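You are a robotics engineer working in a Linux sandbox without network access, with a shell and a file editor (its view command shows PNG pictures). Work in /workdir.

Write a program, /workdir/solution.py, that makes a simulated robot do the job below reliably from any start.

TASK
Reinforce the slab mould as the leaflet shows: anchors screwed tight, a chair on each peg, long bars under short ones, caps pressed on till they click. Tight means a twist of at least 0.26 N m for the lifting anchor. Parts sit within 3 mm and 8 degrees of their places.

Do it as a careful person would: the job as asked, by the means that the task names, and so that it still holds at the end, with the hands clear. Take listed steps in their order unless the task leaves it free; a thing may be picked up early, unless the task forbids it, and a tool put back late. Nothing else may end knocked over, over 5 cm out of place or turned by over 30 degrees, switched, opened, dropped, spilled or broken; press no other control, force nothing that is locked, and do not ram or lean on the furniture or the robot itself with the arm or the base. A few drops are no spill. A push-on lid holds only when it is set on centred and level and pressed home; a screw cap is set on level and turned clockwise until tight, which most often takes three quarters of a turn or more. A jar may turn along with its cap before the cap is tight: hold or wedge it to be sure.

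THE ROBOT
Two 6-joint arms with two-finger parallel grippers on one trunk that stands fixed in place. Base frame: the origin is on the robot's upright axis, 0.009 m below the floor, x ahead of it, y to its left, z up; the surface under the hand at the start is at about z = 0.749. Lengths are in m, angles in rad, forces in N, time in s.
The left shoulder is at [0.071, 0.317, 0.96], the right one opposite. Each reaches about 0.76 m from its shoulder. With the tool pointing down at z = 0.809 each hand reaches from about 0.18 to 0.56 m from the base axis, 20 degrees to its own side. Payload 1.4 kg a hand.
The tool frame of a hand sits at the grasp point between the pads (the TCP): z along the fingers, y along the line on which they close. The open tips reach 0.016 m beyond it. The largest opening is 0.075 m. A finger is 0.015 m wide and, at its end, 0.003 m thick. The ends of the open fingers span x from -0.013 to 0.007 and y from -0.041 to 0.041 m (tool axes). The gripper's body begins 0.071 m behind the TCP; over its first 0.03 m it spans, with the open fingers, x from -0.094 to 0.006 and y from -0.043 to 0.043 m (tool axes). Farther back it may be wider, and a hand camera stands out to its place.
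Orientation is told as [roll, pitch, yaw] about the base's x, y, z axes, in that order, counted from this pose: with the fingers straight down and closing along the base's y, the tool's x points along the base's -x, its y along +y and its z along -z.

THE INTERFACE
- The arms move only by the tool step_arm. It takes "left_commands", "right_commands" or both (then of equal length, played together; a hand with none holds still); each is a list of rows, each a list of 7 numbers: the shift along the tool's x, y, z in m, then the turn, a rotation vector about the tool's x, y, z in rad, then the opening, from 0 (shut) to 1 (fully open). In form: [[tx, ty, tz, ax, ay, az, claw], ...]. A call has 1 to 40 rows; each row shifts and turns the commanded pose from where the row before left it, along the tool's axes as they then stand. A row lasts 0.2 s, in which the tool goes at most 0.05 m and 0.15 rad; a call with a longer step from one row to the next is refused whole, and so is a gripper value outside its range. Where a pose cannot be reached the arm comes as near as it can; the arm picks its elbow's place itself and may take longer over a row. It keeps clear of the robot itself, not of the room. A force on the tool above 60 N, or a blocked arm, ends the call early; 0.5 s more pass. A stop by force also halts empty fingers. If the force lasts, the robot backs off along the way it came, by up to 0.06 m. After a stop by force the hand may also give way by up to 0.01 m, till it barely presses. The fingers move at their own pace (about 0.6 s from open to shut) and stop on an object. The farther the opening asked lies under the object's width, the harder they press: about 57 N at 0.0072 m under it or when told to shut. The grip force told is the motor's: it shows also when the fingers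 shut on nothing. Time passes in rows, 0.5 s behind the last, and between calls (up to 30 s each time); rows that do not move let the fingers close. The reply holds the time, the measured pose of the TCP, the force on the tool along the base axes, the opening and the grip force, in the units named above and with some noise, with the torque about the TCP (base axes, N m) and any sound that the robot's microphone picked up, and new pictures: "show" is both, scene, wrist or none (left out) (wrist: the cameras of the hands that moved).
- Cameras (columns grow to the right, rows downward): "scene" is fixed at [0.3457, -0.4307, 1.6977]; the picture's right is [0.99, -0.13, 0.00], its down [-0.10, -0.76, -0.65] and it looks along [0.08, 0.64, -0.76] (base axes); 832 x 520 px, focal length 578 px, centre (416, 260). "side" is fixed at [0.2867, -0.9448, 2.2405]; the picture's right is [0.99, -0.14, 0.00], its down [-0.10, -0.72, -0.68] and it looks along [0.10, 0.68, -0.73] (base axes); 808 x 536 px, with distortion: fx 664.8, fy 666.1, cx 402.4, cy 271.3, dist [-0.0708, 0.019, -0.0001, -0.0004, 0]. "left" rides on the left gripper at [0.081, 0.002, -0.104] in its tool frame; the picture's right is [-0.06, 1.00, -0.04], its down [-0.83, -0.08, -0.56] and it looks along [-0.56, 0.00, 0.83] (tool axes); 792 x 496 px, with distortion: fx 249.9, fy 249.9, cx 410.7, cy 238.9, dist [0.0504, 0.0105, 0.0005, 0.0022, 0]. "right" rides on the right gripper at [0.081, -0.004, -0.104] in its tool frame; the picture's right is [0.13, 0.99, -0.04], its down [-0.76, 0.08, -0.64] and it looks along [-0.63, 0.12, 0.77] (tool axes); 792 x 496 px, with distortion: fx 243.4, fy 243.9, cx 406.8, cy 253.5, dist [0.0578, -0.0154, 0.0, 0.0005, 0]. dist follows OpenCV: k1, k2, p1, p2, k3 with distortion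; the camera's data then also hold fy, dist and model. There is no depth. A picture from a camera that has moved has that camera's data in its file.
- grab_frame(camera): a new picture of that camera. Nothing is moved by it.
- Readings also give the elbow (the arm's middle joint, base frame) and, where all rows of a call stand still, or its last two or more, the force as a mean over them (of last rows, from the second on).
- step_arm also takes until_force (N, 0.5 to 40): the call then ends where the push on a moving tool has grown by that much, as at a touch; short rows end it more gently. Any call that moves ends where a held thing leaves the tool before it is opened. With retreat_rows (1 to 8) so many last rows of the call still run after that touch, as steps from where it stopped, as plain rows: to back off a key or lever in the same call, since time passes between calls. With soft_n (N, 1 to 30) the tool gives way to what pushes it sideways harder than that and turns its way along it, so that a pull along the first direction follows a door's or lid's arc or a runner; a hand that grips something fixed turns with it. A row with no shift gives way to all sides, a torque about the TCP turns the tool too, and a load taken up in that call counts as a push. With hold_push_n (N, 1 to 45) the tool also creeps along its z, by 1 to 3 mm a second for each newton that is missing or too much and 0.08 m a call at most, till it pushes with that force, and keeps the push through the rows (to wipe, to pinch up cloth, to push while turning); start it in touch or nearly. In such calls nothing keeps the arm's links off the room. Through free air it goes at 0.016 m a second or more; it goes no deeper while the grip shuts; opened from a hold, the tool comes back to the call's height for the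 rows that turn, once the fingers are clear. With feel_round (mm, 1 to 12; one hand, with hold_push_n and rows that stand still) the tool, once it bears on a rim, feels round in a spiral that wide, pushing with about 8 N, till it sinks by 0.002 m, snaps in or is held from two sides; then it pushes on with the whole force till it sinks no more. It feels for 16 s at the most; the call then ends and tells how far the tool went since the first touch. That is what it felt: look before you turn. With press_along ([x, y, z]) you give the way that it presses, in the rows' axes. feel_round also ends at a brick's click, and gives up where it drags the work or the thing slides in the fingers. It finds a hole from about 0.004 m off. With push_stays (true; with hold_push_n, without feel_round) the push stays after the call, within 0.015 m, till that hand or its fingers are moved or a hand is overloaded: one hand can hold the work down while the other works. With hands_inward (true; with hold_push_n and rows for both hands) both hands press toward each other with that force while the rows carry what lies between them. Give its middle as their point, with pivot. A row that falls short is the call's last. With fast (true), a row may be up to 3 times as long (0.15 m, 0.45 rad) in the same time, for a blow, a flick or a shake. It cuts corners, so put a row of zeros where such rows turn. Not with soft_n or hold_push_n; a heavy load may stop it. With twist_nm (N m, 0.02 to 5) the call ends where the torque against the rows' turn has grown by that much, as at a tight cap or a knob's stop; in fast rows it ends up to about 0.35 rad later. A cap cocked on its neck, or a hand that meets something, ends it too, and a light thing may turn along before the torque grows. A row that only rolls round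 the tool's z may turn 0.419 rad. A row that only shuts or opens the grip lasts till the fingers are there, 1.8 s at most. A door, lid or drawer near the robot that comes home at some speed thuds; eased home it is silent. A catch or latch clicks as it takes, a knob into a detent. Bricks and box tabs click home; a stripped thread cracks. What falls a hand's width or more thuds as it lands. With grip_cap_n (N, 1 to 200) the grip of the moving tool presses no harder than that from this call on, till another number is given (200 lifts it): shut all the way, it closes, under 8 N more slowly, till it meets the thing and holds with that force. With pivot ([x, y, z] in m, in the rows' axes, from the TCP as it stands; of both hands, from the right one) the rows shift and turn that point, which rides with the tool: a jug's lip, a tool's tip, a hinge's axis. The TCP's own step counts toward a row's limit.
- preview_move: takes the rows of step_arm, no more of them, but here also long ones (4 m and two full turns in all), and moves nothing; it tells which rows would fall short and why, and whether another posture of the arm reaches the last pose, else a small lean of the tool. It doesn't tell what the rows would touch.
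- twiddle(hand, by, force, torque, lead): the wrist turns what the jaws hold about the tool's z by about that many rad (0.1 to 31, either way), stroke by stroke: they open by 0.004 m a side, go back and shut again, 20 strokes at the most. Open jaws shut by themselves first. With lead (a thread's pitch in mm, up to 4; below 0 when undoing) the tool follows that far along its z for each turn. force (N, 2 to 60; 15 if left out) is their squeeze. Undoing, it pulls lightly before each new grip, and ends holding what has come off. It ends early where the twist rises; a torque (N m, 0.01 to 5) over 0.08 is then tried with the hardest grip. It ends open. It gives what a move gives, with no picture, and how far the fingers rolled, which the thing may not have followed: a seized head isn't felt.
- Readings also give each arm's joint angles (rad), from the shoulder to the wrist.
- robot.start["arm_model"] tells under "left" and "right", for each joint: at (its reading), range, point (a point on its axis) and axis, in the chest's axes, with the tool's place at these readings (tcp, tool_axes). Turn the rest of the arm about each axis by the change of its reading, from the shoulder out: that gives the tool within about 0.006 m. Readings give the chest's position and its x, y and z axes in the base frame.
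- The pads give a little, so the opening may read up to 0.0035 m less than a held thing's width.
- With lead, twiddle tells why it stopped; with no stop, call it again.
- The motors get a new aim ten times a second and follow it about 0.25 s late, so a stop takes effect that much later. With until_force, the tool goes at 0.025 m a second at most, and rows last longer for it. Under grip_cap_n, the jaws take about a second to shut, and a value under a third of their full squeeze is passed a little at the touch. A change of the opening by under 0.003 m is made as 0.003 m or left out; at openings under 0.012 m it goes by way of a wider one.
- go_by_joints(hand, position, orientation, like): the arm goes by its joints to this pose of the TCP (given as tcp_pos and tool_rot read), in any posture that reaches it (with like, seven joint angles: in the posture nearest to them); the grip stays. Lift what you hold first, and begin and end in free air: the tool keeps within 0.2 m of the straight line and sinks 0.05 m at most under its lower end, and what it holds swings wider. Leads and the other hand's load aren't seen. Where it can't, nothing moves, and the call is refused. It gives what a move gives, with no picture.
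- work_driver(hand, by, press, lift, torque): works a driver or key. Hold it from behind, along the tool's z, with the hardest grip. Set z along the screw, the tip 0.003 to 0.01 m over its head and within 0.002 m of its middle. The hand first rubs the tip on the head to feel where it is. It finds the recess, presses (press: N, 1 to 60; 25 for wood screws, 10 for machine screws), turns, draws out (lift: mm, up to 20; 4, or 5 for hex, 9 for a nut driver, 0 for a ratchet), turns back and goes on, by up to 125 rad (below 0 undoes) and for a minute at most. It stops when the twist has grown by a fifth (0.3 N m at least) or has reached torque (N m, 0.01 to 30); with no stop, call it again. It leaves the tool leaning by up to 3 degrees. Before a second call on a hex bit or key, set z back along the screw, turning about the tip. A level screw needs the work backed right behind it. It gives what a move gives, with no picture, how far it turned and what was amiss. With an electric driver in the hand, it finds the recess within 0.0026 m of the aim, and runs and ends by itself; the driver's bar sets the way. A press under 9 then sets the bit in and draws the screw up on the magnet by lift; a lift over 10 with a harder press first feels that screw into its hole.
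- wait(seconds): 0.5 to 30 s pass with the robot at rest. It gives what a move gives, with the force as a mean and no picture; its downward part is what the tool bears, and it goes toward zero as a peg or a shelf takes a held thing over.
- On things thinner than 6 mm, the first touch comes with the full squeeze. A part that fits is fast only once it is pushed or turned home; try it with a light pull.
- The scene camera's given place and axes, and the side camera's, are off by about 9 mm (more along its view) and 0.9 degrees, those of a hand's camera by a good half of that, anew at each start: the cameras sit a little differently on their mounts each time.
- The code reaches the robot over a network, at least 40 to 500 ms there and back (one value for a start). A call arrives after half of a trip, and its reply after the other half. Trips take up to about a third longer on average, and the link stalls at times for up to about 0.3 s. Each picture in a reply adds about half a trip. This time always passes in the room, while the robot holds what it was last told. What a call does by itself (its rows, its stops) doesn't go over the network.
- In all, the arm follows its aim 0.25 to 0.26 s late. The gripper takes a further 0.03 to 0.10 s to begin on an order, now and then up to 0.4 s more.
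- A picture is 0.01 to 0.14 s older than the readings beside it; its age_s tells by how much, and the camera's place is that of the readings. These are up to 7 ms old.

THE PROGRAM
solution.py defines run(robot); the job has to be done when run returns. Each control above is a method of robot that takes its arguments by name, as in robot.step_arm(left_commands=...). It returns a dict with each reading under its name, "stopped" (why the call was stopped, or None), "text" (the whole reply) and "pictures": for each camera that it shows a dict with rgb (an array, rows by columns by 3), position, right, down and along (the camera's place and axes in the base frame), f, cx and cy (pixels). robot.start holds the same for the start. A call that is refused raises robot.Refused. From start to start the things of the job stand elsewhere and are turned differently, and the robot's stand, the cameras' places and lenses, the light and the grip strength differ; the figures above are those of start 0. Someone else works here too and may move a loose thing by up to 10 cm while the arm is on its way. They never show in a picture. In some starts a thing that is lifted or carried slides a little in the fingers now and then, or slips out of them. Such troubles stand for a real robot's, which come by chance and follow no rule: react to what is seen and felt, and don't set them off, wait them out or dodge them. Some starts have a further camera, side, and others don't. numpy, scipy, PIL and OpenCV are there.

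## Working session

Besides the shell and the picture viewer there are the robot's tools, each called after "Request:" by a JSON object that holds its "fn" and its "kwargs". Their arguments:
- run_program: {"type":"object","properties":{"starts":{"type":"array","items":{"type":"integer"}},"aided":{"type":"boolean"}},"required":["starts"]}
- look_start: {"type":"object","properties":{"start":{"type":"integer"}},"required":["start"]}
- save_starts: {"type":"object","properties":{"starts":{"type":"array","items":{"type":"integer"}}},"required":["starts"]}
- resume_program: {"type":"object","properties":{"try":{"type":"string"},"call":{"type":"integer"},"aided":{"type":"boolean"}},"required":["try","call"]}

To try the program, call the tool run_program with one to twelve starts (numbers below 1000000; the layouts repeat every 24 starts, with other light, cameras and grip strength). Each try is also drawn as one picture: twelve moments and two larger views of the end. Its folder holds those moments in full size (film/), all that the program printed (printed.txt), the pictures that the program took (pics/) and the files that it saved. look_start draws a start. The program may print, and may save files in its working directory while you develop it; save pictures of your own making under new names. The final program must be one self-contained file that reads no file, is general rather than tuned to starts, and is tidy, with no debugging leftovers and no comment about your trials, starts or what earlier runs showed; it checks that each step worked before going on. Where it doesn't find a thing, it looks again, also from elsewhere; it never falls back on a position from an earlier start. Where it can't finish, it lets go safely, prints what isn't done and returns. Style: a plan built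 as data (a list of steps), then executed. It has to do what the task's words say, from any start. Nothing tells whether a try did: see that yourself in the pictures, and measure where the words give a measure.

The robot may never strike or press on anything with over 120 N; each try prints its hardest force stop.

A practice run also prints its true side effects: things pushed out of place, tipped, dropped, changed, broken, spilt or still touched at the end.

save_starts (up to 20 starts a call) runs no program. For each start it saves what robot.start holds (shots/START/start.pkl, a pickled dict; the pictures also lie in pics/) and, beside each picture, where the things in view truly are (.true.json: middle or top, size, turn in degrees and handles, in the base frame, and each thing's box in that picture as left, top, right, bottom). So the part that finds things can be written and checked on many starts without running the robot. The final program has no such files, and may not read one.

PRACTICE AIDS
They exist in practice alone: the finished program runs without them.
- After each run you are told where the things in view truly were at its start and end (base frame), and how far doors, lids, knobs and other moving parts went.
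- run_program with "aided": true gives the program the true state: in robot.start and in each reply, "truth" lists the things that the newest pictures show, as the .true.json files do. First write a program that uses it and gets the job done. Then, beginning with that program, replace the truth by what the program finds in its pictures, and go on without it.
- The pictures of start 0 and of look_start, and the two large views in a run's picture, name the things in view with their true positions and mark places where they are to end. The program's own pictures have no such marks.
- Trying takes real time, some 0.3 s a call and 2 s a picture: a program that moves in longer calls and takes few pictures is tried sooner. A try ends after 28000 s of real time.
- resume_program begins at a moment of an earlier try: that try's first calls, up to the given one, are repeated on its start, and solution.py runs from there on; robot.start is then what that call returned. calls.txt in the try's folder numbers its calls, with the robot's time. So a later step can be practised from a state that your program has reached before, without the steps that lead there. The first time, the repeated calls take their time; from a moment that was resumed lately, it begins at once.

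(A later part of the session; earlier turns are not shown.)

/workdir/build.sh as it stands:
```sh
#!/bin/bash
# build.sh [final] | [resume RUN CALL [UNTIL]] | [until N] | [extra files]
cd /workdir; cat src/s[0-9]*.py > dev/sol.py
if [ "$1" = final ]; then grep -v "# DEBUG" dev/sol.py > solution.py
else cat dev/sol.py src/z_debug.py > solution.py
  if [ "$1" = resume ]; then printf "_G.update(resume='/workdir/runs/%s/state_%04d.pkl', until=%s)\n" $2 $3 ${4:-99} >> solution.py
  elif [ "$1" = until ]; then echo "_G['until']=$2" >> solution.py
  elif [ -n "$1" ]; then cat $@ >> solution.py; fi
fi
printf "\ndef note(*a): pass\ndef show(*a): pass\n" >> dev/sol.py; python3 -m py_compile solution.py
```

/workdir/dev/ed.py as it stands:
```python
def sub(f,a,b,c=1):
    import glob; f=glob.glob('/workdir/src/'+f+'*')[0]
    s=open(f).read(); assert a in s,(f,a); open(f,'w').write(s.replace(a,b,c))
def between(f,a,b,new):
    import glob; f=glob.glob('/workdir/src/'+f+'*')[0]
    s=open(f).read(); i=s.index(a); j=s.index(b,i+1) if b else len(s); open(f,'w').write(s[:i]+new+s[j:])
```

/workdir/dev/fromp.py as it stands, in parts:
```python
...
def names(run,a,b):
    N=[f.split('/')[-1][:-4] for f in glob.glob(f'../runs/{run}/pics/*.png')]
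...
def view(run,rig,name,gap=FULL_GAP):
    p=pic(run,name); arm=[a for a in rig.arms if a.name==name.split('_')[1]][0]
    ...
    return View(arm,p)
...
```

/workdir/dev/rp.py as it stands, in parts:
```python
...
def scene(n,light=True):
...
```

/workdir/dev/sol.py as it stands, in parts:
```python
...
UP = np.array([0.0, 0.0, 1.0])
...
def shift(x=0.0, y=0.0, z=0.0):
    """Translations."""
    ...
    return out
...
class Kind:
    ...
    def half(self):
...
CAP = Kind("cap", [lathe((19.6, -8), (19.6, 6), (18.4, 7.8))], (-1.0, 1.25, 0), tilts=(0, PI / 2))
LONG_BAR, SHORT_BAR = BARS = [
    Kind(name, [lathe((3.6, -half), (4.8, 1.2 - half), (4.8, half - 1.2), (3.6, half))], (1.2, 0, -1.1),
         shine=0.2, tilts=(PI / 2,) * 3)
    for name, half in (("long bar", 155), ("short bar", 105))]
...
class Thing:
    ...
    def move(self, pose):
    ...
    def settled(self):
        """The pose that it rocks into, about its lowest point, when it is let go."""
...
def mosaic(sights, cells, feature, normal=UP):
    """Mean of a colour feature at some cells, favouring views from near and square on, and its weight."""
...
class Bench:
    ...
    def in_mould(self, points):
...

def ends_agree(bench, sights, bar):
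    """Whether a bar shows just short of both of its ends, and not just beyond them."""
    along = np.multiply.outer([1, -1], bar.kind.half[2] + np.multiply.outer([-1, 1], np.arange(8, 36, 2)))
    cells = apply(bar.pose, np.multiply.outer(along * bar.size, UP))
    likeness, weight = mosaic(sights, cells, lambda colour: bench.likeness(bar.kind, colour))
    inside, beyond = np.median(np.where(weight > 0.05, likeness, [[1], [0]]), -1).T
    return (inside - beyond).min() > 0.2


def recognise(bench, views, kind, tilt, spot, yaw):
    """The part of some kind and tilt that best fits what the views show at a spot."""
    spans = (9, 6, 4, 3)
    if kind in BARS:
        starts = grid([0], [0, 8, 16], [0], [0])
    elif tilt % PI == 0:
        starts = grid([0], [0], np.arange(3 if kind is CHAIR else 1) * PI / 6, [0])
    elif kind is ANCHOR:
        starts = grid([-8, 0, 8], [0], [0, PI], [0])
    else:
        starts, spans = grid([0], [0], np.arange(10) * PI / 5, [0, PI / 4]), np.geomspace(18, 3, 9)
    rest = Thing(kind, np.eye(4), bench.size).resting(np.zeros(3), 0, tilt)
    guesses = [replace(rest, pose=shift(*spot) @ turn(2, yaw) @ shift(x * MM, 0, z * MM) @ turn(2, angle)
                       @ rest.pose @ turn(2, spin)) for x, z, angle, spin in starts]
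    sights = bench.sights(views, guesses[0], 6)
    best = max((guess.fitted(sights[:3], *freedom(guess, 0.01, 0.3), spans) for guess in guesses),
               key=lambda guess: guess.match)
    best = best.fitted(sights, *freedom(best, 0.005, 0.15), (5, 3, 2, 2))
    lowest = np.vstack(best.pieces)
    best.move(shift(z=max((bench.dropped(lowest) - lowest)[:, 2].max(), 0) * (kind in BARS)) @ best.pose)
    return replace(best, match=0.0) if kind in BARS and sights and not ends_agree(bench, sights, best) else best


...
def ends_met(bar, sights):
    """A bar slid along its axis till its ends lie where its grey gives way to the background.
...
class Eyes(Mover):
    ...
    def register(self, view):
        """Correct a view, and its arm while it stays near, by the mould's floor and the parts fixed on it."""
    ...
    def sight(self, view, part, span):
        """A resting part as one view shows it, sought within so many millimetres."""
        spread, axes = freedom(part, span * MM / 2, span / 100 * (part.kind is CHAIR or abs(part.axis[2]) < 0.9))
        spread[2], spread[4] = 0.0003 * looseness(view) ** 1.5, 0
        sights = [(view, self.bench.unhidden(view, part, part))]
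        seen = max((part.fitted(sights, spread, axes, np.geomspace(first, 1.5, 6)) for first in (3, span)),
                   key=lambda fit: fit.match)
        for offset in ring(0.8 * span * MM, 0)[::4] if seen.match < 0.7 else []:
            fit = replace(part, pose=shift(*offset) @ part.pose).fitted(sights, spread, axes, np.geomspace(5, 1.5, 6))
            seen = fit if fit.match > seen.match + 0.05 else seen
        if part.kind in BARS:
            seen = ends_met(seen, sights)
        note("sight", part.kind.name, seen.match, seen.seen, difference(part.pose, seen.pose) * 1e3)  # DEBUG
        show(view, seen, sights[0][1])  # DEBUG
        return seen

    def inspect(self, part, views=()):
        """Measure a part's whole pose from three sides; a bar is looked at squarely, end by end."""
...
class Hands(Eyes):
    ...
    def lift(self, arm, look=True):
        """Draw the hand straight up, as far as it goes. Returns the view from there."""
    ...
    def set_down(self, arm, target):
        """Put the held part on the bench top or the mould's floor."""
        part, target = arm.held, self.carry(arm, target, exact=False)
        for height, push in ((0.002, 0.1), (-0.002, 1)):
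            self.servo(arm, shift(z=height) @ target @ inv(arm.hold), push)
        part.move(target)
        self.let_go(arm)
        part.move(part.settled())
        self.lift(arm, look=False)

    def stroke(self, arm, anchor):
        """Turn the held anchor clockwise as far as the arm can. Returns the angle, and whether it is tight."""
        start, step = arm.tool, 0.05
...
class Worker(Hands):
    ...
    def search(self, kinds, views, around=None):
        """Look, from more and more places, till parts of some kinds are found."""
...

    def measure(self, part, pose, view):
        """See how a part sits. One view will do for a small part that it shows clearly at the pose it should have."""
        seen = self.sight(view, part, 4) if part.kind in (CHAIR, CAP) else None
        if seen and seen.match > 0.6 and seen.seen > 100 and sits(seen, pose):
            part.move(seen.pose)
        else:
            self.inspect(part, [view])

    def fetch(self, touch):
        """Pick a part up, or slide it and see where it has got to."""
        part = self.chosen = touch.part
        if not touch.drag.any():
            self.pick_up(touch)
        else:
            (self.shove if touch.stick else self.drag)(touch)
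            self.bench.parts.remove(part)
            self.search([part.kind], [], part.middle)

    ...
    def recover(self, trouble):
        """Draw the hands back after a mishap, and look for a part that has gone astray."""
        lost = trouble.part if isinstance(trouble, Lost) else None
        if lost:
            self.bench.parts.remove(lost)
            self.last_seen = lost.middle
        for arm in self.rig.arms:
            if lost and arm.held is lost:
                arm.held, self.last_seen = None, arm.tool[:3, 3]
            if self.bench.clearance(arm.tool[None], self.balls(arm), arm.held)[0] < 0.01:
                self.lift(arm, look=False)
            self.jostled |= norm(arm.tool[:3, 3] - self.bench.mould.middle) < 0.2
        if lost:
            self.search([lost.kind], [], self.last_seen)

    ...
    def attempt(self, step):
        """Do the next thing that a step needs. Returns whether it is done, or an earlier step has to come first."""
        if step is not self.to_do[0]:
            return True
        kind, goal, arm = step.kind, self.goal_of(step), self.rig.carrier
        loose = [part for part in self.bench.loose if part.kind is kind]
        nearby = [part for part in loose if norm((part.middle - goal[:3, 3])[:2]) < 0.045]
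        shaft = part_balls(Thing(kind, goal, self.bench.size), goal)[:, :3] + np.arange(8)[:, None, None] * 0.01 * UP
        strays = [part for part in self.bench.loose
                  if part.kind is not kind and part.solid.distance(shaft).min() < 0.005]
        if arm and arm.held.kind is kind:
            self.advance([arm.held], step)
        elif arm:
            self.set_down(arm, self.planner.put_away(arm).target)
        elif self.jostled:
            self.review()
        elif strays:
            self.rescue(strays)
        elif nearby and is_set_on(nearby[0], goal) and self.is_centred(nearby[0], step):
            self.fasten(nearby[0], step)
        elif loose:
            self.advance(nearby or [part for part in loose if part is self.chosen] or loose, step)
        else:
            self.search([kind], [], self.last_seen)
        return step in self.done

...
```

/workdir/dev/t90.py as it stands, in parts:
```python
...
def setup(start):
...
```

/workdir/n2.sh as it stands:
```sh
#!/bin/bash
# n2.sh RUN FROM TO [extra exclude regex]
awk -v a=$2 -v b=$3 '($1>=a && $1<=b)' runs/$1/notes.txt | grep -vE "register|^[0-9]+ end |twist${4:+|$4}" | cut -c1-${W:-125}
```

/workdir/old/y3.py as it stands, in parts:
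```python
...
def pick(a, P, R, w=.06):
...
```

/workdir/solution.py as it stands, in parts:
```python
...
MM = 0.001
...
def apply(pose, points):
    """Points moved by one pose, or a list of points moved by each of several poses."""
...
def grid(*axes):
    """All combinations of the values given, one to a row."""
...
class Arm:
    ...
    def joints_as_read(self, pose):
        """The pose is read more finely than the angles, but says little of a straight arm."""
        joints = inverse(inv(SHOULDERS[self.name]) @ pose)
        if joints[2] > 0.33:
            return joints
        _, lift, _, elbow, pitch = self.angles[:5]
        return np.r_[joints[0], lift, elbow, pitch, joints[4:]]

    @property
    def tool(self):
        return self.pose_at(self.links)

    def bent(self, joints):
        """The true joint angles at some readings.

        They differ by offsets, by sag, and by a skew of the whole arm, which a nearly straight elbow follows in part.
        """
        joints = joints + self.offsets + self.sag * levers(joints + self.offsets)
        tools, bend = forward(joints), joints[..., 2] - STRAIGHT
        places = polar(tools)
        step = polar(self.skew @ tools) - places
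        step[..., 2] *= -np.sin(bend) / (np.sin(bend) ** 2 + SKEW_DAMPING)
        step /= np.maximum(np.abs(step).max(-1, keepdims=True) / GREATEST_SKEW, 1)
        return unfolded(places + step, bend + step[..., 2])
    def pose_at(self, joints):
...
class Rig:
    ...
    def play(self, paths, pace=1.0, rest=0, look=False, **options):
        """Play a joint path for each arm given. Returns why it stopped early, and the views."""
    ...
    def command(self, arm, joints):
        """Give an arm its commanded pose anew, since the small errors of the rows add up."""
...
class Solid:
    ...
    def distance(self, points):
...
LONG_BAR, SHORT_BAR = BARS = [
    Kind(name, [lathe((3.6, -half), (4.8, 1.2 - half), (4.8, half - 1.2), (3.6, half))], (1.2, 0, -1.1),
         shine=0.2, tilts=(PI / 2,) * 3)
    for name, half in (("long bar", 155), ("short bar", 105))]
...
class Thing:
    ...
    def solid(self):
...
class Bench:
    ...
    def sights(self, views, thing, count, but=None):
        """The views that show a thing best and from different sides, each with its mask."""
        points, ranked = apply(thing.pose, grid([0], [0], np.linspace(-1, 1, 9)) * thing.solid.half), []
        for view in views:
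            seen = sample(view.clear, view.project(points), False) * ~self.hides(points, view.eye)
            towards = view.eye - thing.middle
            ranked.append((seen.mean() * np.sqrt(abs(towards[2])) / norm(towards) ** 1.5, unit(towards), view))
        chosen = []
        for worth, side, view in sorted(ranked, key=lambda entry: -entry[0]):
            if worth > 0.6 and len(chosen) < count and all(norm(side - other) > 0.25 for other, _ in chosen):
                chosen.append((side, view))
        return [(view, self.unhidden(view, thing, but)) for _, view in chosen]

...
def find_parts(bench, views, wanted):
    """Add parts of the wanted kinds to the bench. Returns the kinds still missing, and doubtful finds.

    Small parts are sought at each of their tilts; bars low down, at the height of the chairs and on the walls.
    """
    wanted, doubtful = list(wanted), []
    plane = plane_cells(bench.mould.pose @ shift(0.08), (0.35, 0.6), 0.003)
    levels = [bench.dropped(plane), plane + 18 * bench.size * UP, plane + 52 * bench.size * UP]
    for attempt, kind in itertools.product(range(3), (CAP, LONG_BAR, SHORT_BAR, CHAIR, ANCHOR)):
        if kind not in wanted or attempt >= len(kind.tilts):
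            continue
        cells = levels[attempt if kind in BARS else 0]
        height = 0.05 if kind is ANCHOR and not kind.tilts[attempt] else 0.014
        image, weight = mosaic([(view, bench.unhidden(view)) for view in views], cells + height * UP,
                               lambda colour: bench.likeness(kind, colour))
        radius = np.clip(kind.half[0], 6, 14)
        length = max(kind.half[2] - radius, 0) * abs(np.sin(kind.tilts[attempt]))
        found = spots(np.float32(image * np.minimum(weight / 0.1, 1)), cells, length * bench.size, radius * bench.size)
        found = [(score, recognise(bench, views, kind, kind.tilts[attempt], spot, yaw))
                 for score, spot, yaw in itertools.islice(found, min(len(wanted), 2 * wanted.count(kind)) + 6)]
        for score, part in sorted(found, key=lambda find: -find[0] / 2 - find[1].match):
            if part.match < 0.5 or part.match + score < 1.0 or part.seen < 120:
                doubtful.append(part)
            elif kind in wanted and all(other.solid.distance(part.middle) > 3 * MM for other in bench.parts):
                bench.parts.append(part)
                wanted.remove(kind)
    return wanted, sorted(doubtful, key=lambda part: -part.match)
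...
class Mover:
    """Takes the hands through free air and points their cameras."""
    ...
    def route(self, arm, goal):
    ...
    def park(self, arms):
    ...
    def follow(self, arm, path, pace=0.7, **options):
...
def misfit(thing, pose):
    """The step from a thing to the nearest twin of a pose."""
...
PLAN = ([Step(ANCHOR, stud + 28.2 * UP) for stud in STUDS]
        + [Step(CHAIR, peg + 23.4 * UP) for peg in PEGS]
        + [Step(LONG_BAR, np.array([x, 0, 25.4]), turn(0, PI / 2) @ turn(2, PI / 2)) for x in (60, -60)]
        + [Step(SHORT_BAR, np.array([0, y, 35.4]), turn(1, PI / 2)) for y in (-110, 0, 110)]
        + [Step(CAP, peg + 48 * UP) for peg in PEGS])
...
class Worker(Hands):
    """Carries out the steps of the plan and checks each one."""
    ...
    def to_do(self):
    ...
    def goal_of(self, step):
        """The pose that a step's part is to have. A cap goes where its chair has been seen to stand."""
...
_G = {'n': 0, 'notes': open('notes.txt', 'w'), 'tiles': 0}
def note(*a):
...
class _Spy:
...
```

```bash
cd /workdir && grep -n "STEP" runs/044_start401/notes.txt | sed -n 9,14p | cut -c1-60; a=$(grep "STEP 8 " runs/044_start401/notes.txt | cut -d' ' -f1); b=$(grep "STEP 10 " runs/044_start401/notes.txt | cut -d' ' -f1); ./n2.sh 044_start401 $a $b; ls runs | grep -E "^04[89]"; cat runs/048_start411/notes.txt | grep -E "SITS|STEP|seat" | cut -c1-90
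```

```text
349:401 STEP 8 long bar at 60, 0 mm cpu 110.21
385:432 STEP 9 long bar at -60, 0 mm cpu 111.91
449:487 STEP 10 short bar at 0, -110 mm cpu 115.16
483:515 STEP 11 short bar at 0, 0 mm cpu 116.83
521:549 STEP 12 short bar at 0, 110 mm cpu 118.34
553:574 STEP 13 cap at 60, 0 mm cpu 119.73
401 sight chair 0.84 137 [-0.6 0.0 0.1 -0.0 -0.0 -7.3]
401 SITS chair [-0.6 -0.1 0.1 -0.0 0.0 -7.3]
401 STEP 8 long bar at 60, 0 mm cpu 110.21
401 LEG left 3.41 True [0.565 0.337 0.752] [0.563 0.078 0.777]
403 sight long bar 0.85 359 [1.0 -1.4 0.0 -0.0 -0.0 1.6]
404 servo 0.00 [-0.1 -1.8 1.8 -2.0 -5.3 -7.9] [-7.0 -0.1 0.8]
405 servo 0.00 [0.021 -1.3 -1.2 0.364 -0.459 -0.589] [3.9 -0.4 1.0]
406 servo 0.00 [1.5 -1.1 0.878 0.436 -1.1 -0.752] [1.3 -1.1 1.4]
406 sight long bar 0.84 463 [-0.9 0.2 -0.0 0.0 0.0 1.9]
407 servo 0.00 [2.3 -1.1 4.8 1.8 -5.3 -1.7] [8.1 0.4 0.6]
408 servo 0.00 [-2.9 0.3 -5.0 -0.5 9.4 1.1] [-0.9 0.2 1.3]
409 servo 0.00 [-0.155 0.423 1.4 0.042 1.2 0.636] [-2.5 -0.4 0.0]
410 take 9.03
411 hold 9.00 0.72 172 [-0.0 0.2 -0.0 0.5 0.8 2.1]
413 hold 9.00 0.65 175 [-0.0 0.4 0.0 2.1 -0.4 8.0]
414 servo 0.00 [1.0 2.5 5.5 -2.3 -9.5 -3.0] [-8.6 3.7 -2.4]
415 servo 0.00 [0.7 0.6 0.6 -1.0 -3.2 0.4] [4.2 -1.6 -0.9]
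416 servo 0.00 [-2.0 1.3 -3.5 1.6 8.6 3.5] [-0.1 0.2 -1.1]
416 hold 9.00 0.79 176 [-0.001 -0.035 -0.009 0.287 -0.015 1.1]
417 servo 0.00 [-1.5 1.1 0.2 3.7 7.0 3.2] [-4.7 1.8 -2.6]
418 servo 0.00 [-0.6 0.4 1.2 2.5 3.5 2.0] [-4.2 2.4 -2.5]
419 servo 0.00 [3.3 -1.3 3.1 -3.7 -12.2 2.1] [6.6 -2.3 -0.9]
420 servo 0.00 [-3.5 1.4 -6.0 5.9 12.3 0.5] [-5.1 3.9 -2.1]
421 servo 0.00 [2.2 -1.2 3.9 -2.6 -7.0 -1.7] [-4.6 1.7 -3.7]
422 servo 0.50 [3.7 -1.7 2.3 -6.3 -15.9 -1.1] [0.5 0.8 -1.1]
423 servo 0.00 [-0.2 -0.1 0.8 1.0 5.0 1.4] [1.0 -0.6 -0.8]
424 servo 0.00 [0.088 -0.141 -0.505 -0.939 0.215 1.3] [0.9 -0.6 -2.2]
424 seat [0.1 -0.2 -4.5]
432 inspect long bar 0.78 246 [0.4 -1.3 -1.1 0.2 -0.0 3.3]
432 SITS long bar [0.7 -1.1 -1.1 0.2 -0.0 3.3]
432 STEP 9 long bar at -60, 0 mm cpu 111.91
432 LEG left 3.07 True [0.574 0.376 0.752] [0.447 0.107 0.777]
434 sight long bar 0.92 276 [2.8 0.0 0.0 -0.0 -0.0 1.3]
435 servo 0.00 [-1.3 1.1 -2.3 3.2 5.1 -5.6] [-1.5 -0.1 0.4]
436 servo 0.00 [0.8 0.2 3.2 2.2 -9.0 -2.3] [-1.5 0.1 1.5]
437 servo 0.00 [-3.0 -0.1 -4.0 -0.8 14.0 2.4] [-3.7 -0.5 0.1]
437 sight long bar 0.92 467 [-1.1 -0.261 -0.056 0 0 -0.009]
438 servo 0.00 [2.8 -0.8 4.2 0.6 -9.2 2.8] [2.3 1.3 1.9]
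439 servo 0.00 [1.4 -1.1 0.9 -0.0 -8.6 2.8] [0.2 -1.2 1.8]
440 servo 0.00 [-0.1 -1.1 -0.2 0.2 -3.3 1.3] [-5.3 -0.4 -0.8]
441 take 9.03
442 hold 9.00 0.90 169 [-0.0 0.2 -0.0 1.3 0.6 4.8]
444 hold 9.00 0.74 174 [-0.01 0.065 -0.031 0.069 0.836 0.275]
445 servo 0.00 [2.0 2.3 -0.5 2.4 0.9 1.8] [3.2 -1.5 -2.6]
446 servo 0.00 [1.6 -0.3 1.3 0.3 -4.8 0.4] [1.7 0.2 -1.2]
447 servo 0.00 [-0.4 0.2 0.2 -2.5 -4.1 0.2] [-0.7 0 -0.2]
447 hold 9.00 0.79 168 [-0.008 0.04 -0.027 -0.157 0.776 -0.57]
448 servo 0.00 [-1.6 0.6 -2.0 7.2 7.6 -1.0] [-3.8 2.9 -2.3]
449 servo 0.00 [-0.3 0.1 -1.1 5.2 2.3 0.0] [6.2 -3.7 -3.4]
450 servo 0.50 [1.2 -0.6 0.8 0.3 -8.8 -0.1] [0.5 -1.3 0]
451 servo 0.00 [-0.0 0.2 1.6 3.1 -2.4 0.2] [-1.4 -0.1 -0.9]
452 servo 0.00 [1.5 -0.4 1.4 1.2 -6.9 0.2] [-0.9 0.2 -1.2]
453 servo 0.00 [-1.3 0.9 -0.5 4.5 1.0 0.8] [-2.5 1.6 -1.2]
454 servo 0.00 [0.3 -0.3 0.7 2.5 1.4 0.9] [-4.0 2.7 -1.3]
454 seat [0.4 -0.3 -3.4]
461 inspect long bar 0.89 498 [-0.0 -3.1 0.0 3.0 -0.7 -0.5]
461 LEG left 1.75 True [0.447 0.104 0.778] [0.447 0.107 0.777]
463 sight long bar 0.96 166 [0.626 1.2 -0.007 0 -0 -1.0]
464 servo 0.00 [-0.6 -0.4 1.3 -4.6 1.7 6.0] [0.9 -0.3 1.6]
465 servo 0.00 [-0.0 -0.5 0.7 -3.3 2.4 6.0] [1.4 -0.2 -0.2]
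466 servo 0.00 [0.5 -1.3 0.6 -3.5 -1.6 1.8] [3.1 -2.2 0.6]
467 servo 0.00 [-0.7 -0.1 1.0 -3.6 -1.8 -6.3] [1.0 0.1 0.5]
468 servo 0.00 [-2.6 1.9 -2.9 9.4 11.7 -4.6] [-3.2 3.2 0.2]
469 servo 0.00 [1.0 -0.7 -0.4 1.6 0.4 -2.5] [-2.2 1.9 -2.1]
470 take 9.24
471 hold 9.20 0.89 137 [-0.0 0.2 0.0 -0.0 -0.0 1.9]
473 hold 9.20 0.80 137 [-0.002 0.203 0.015 -0.003 -0.344 1.1]
474 servo 0.00 [0.4 -0.4 1.5 8.8 -9.1 -6.3] [-0.4 0.6 -0.4]
475 servo 0.00 [-0.5 0.7 -1.9 4.3 1.1 -1.7] [0.2 0.2 -1.2]
476 servo 0.00 [1.0 -0.0 0.4 2.3 1.0 -1.7] [0.9 0.0 -1.7]
476 hold 9.20 0.78 137 [-0 0.043 0.011 0.002 -0.275 -0.275]
477 servo 0.00 [-0.3 -0.0 1.5 2.7 -0.3 -1.6] [0 -0.8 -0.6]
478 servo 0.50 [-0.6 0.3 -1.6 3.8 0.0 -1.4] [0.4 0.5 -0.7]
479 servo 0.00 [0.7 0.1 -1.1 4.3 1.8 -1.4] [-1.0 0.2 -1.0]
480 servo 0.00 [0.6 0.2 0.4 4.0 0.9 -0.9] [0.3 0.5 -0.7]
480 seat [0.6 0.2 -3.7]
487 inspect long bar 0.83 363 [0.233 0.629 1.4 -0.853 0.208 -0.942]
487 SITS long bar [0.077 0.666 1.4 -0.879 -0 -0.942]
487 STEP 10 short bar at 0, -110 mm cpu 115.16
487 LEG left 1.56 True [0.593 0.453 0.752] [0.479 -0.014 0.787]
048_start411
049_start403cat: runs/048_start411/notes.txt: No such file or directory
```

```bash
cd /workdir && cp solution.py /tmp/x.py && cp runs/050_start412/solution.py final_050.py && cd dev && cat ed.py && python3 - <<'E'
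from ed import *
sub('s6','''            elif kind in wanted and all(other.solid.distance(part.middle) > 3 * MM for other in bench.parts):
''','''            elif kind in wanted and all(np.median(other.solid.distance(part.spine)) > 3 * MM for other in bench.parts):
''')
sub('s6','''        points, ranked = apply(thing.pose, grid([0], [0], np.linspace(-1, 1, 9)) * thing.solid.half), []
''','''        points, ranked = thing.spine, []
''')
sub('s5','''    @property
    def pieces(self):
''','''    @property
    def spine(self):
        """Points along its axis from end to end."""
        return apply(self.pose, grid([0], [0], np.linspace(-1, 1, 9)) * self.solid.half)

    @property
    def pieces(self):
''')
E
cat > x_drop.py <<'E'


# stress test: let parts fall on the way down to their places
class _End(BaseException): pass
_go, _do3, _run3, _call = Mover.go, Worker.do, run, _Spy.__getattr__
def _go2(self, arm, goal, look=False):
    k = PLAN.index(self.to_do[0]) if hasattr(self, 'done') and self.to_do else -1
    if not (arm.held and k in _G['drops'] and norm((arm.pose_at(goal) @ arm.hold - self.goal_of(PLAN[k]))[:2, 3]) < 0.025): return _go(self, arm, goal, look)
    _G['drops'].remove(k); self.park([o for o in self.rig.arms if o is not arm]); self.rig.command(arm, arm.command); arm.drift, arm.bias = np.eye(4), np.zeros(6)
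    path = [arm.command] + self.route(arm, goal); f = _G['rng'].uniform(0.4, 1); path[-1] = path[-2] + f * (path[-1] - path[-2]); path[-1][0] += _G['rng'].normal(0, 0.015)
    self.follow(arm, path[1:]); note('DROP', arm.held.kind.name, (arm.tool @ arm.hold - self.goal_of(PLAN[k]))[:3, 3] * 1e3)
    arm.opening = arm.gap + 0.012; self.rig.play({arm: [arm.command]}, rest=3); arm.opening = 0; self.follow(arm, [arm.command], rest=3)
    return self.follow(arm, [goal], look=look)
Mover.go = _go2
def _do4(self, step):
    _G['began'] = _G['n']; return _do3(self, step)
Worker.do = _do4
def _call2(s, name):
    if _G['n'] - _G.get('began', 0) > 230 or _G['n'] > 1500: raise _End()
    return _call(s, name)
_Spy.__getattr__ = _call2
def run(robot):
    rng = _G['rng'] = np.random.default_rng(int(robot.start['pictures']['left']['rgb'].sum())); pick = lambda a, b, n: list(rng.choice(np.arange(a, b), n, replace=False))
    _G['drops'] = [pick(8, 10, 1) + pick(10, 13, 2), pick(13, 19, 3), pick(1, 2, 1) + pick(4, 8, 1) + pick(10, 13, 1) + pick(13, 19, 1)][rng.integers(3)]; note('DROPS', _G['drops'])
    try: _run3(robot)
    except _End: print('budget')
E
cd .. && ./build.sh dev/x_drop.py && tail -3 solution.py | cut -c1-80
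```

```text
def sub(f,a,b,c=1):
    import glob; f=glob.glob('/workdir/src/'+f+'*')[0]
    s=open(f).read(); assert a in s,(f,a); open(f,'w').write(s.replace(a,b,c))
def between(f,a,b,new):
    import glob; f=glob.glob('/workdir/src/'+f+'*')[0]
    s=open(f).read(); i=s.index(a); j=s.index(b,i+1) if b else len(s); open(f,'w').write(s[:i]+new+s[j:])
    _G['drops'] = [pick(8, 10, 1) + pick(10, 13, 2), pick(13, 19, 3), pick(1, 2,
    try: _run3(robot)
    except _End: print('budget')
```

```bash
cd /workdir/dev && cat > t92.py <<'E'
from t90 import *
for start,a,z in ((414,566,606),(412,671,704)):
    w,run=setup(start); b=w.bench; V=[view(run,w.rig,n) for n in names(run,a,z)]
    for n in (3,4,6):
        left,_=find_parts(b,V[:n],[LONG_BAR])
        if not left: print(start,n,b.parts[-1].match,misfit(b.parts[-1],w.goal_of(w.to_do[0]))*1e3); break
E
python3 t92.py; grep -c "stress test" ../solution.py
```

```text
414 3 0.8903958761767307 [ 0.7536 -2.8725  0.5725 -1.9765  0.1673  0.4401]
412 3 0.827312745994289 [15.6339 25.0242  1.0399  8.2639 -5.2742  9.4694]
1
```

```bash
cd /workdir/dev && python3 - <<'E'
from ed import *
between('s6','def ends_agree(','def recognise(','''def ends_checked(bench, sights, bar):
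    """A bar with no match unless it shows just short of its ends and not beyond, and a poor one if neither is seen."""
    along = np.multiply.outer([1, -1], bar.kind.half[2] + np.multiply.outer([-1, 1], np.arange(8, 36, 2)))
    cells = apply(bar.pose, np.multiply.outer(along * bar.size, UP))
    likeness, weight = mosaic(sights, cells, lambda colour: bench.likeness(bar.kind, colour))
    inside, beyond = np.median(np.where(weight > 0.05, likeness, [[1], [0]]), -1).T
    seen = (weight[..., :3] > 0.05).any(2).all(1).any()
    return replace(bar, match=min(bar.match, 1 if seen else 0.45) * ((inside - beyond).min() > 0.2))


''')
sub('s6','''    return replace(best, match=0.0) if kind in BARS and sights and not ends_agree(bench, sights, best) else best
''','''    return ends_checked(bench, sights, best) if kind in BARS and sights else best
''')
sub('s8b','''            seen = ends_met(seen, sights)
        note("inspect"''','''            seen = ends_checked(self.bench, sights, ends_met(seen, sights))
        note("inspect"''')
sub('s8b','''        part.move(part.settled())
        self.lift(arm, look=False)
''','''        part.move(part.settled())
        view = self.lift(arm, look=part.kind in BARS)
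        if view:
            self.inspect(part, [self.register(view)])
''')
sub('s9','''    def measure(self, part, pose, view):''','''    def find_again(self, kind, around):
        """Search for a part that has gone astray. In the mould, where it may be near its place, look closer."""
        count = len(self.bench.parts)
        self.search([kind], [], around)
        for part in self.bench.parts[count:]:
            if self.bench.in_mould(part.middle):
                self.inspect(part)

    def measure(self, part, pose, view):''')
sub('s9','self.search([part.kind], [], part.middle)','self.find_again(part.kind, part.middle)')
sub('s9','self.search([lost.kind], [], self.last_seen)','self.find_again(lost.kind, self.last_seen)')
sub('s9','self.search([kind], [], self.last_seen)','self.find_again(kind, self.last_seen)')
E
cd .. && ./build.sh dev/x_drop.py && cd dev && python3 t92.py; grep -l "find_parts" t*.py | tr '\n' ' '; ls ../cal | tr '\n' ' ' | cut -c1-600; cat par.sh
```

```text
414 3 0.8903958761767307 [ 0.7536 -2.8725  0.5725 -1.9765  0.1673  0.4401]
412 3 0.8015923833276717 [ -8.1751 -11.1228   0.8685   0.9829  -0.6273  12.1245]
t14.py t15.py t33.py t36.py t65.py t75.py t92.py 240.pkl 241.pkl 242.pkl 243.pkl 244.pkl 245.pkl 246.pkl 247.pkl 248.pkl 249.pkl 250.pkl 251.pkl 252.pkl 253.pkl 254.pkl 255.pkl 256.pkl 257.pkl 258.pkl 259.pkl 260.pkl 261.pkl 262.pkl 263.pkl l240.pkl l241.pkl l242.pkl l243.pkl l244.pkl l245.pkl l246.pkl l247.pkl l248.pkl l249.pkl l250.pkl l251.pkl l252.pkl l253.pkl l254.pkl l255.pkl l256.pkl l257.pkl l258.pkl l259.pkl l260.pkl l261.pkl l262.pkl l263.pkl p412.pkl p414.pkl 
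#!/bin/bash
# par.sh script.py 'run globs'
export OMP_NUM_THREADS=1 OPENBLAS_NUM_THREADS=1; cd /workdir/runs; R=$(ls -d ${2:-021* 024* 025*} 2>/dev/null); cd ../dev; echo $R | xargs -n1 -P2 python3 $1 2>/tmp/err; tail -${3:-6} /tmp/err | cut -c1-200
```

```bash
cd /workdir/dev && python3 - <<'E'
from ed import *
between('s6','def ends_checked(','def recognise(','''def ends_sought(bench, sights, bar):
    """A bar slid along its axis to where its grey shows.

    It has no match unless the grey ends there too, and a poor one if neither end is seen.
    """
    half, reach = round(bar.kind.half[2] / 2), 20
    along = np.arange(-half - 2 * reach, half + 2 * reach + 1) * 2 * bar.size
    grey, weight = mosaic(sights, apply(bar.pose, np.outer(along, UP)), lambda colour: bench.likeness(bar.kind, colour))
    seen, slides = weight > 0.05, np.arange(-reach, reach + 1)
    votes = np.convolve(((grey - np.quantile(grey, 0.8) / 2) * seen)[reach:-reach], np.ones(2 * half + 1), "valid")
    slide = slides[np.argmax(votes - 0.1 * np.abs(slides))]
    ends = len(along) // 2 + slide + np.multiply.outer([1, -1], half + np.multiply.outer([-1, 1], np.arange(4, 18)))
    inside, beyond = np.median(np.where(seen[ends], grey[ends], [[1], [0]]), -1).T
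    most = (1 if seen[ends[..., :3]].any(2).all(1).any() else 0.45) * ((inside - beyond).min() > 0.2)
    return replace(bar, pose=bar.pose @ shift(z=2 * slide * bar.size), match=min(bar.match, most))


''')
sub('s6','ends_checked(bench, sights, best)','ends_sought(bench, sights, best)')
sub('s8b','''            seen = ends_checked(self.bench, sights, ends_met(seen, sights))
''','''            rough = ends_sought(self.bench, sights, seen)
            seen = ends_met(seen if norm(rough.middle - seen.middle) < 0.007 else rough, sights)
''')
E
cd .. && ./build.sh dev/x_drop.py && cd dev && python3 t92.py; cat t75.py | head -30; nproc
```

```text
414 3 0.8903958761767307 [ 0.7536 -2.8725  0.5725 -1.9765  0.1673  0.4401]
412 3 0.827312745994289 [-0.6039  0.1053  1.3316  8.2639 -5.2742  9.4694]
from st import *
def report(w,a):
    P=w.planner; b=w.bench; t=time.time()
    print('anchor',apply(inv(b.mould.pose),a.middle)/b.size,a.axis@b.mould.pose[:3,:3])
    for way,cost in sorted(P.ways_out(a),key=lambda x:x[1])[:4]:
        S=list(P.shoves(a,way,cost+1))
        print('  way',way*1e3,'%.2f'%cost,'shoves',len(S),sorted([(round(float(s.cost),1),round(float(norm(s.drag)),3)) for s in S])[:3])
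    print('  %.0fs'%(time.time()-t))
for call in (51,233):
    w=state('042_start397',call); a=max([p for p in w.bench.loose if p.kind is ANCHOR],key=lambda p:p.middle[0]); report(w,a)
b=w.bench; print('leaflet',apply(inv(b.mould.pose),b.leaflet.corners)/b.size)
V=[v for i,_,_,v in views_of('042_start397',276,283)]
b.parts.remove(a); print(find_parts(b,V,[ANCHOR])[0]); a=b.parts[-1]; report(w,a); pickle.dump(a.pose,open('h4.pkl','wb'))
2
```

```bash
cd /workdir/dev && cat > t93.py <<'E'
from rp import *
n=sys.argv[1]; rig,b,views,truth=scene(n,False); old=[p for p in b.parts if p.kind in BARS]; b.parts=[p for p in b.parts if p.kind is CAP]
left,_=find_parts(b,views,[LONG_BAR]*2+[SHORT_BAR]*3)
out=[]
for p in b.parts:
    if p.kind in BARS:
        o=min(old,key=lambda o:norm(o.middle-p.middle)); out.append('%s%.0f(%.2f)'%('' if o.kind is p.kind else '!',norm(o.middle-p.middle)*1e3,p.match))
print(n,len(views),[k.name for k in left],*out)
E
export OMP_NUM_THREADS=1 OPENBLAS_NUM_THREADS=1; seq 240 263 | xargs -n1 -P2 python3 t93.py 2>&1 | tail -26
```

```text
241 34 [] 0(0.90) 1(0.92) 0(0.90) 0(0.91) 0(0.88)
240 34 [] 1(0.86) 1(0.83) 0(0.89) 0(0.85) 0(0.85)
242 34 [] 0(0.91) 0(0.77) 0(0.92) 0(0.89) 1(0.87)
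243 34 [] 0(0.84) 0(0.78) 0(0.86) 0(0.86) 1(0.83)
244 34 [] 1(0.85) 0(0.88) 0(0.92) 0(0.90) 0(0.88)
245 34 [] 0(0.90) 0(0.84) 0(0.92) 0(0.89) 0(0.88)
246 34 [] 0(0.90) 0(0.85) 0(0.88) 0(0.88) 0(0.88)
247 34 [] 0(0.89) 1(0.89) 0(0.91) 1(0.89) 1(0.92)
248 34 [] 0(0.90) 0(0.87) 0(0.91) 0(0.88) 0(0.89)
249 34 [] 0(0.91) 0(0.88) 0(0.92) 1(0.90) 1(0.89)
251 34 [] 0(0.90) 0(0.74) 0(0.93) 0(0.92) 0(0.93)
250 34 [] 0(0.91) 0(0.90) 0(0.91) 0(0.90) 0(0.89)
252 34 [] 1(0.86) 0(0.80) 1(0.87) 1(0.87) 1(0.86)
253 34 [] 1(0.88) 0(0.82) 0(0.89) 0(0.88) 0(0.87)
254 34 [] 1(0.90) 1(0.88) 1(0.86) 0(0.88) 0(0.86)
255 34 [] 0(0.86) 0(0.88) 0(0.87) 0(0.88) 0(0.89)
256 34 [] 0(0.83) 0(0.81) 0(0.86) 0(0.84) 0(0.83)
257 34 [] 0(0.90) 0(0.88) 0(0.88) 0(0.85) 0(0.81)
258 34 [] 0(0.90) 1(0.86) 0(0.88) 0(0.91) 0(0.93)
259 34 [] 0(0.89) 0(0.89) 0(0.91) 0(0.89) 0(0.88)
260 34 [] 2(0.91) 1(0.87) 0(0.89) 0(0.89) 1(0.89)
261 34 [] 0(0.90) 1(0.80) 0(0.88) 1(0.87) 1(0.88)
262 34 [] 1(0.93) 0(0.89) 0(0.88) 0(0.89) 0(0.90)
263 34 [] 0(0.90) 0(0.84) 0(0.91) 1(0.91) 0(0.90)
```

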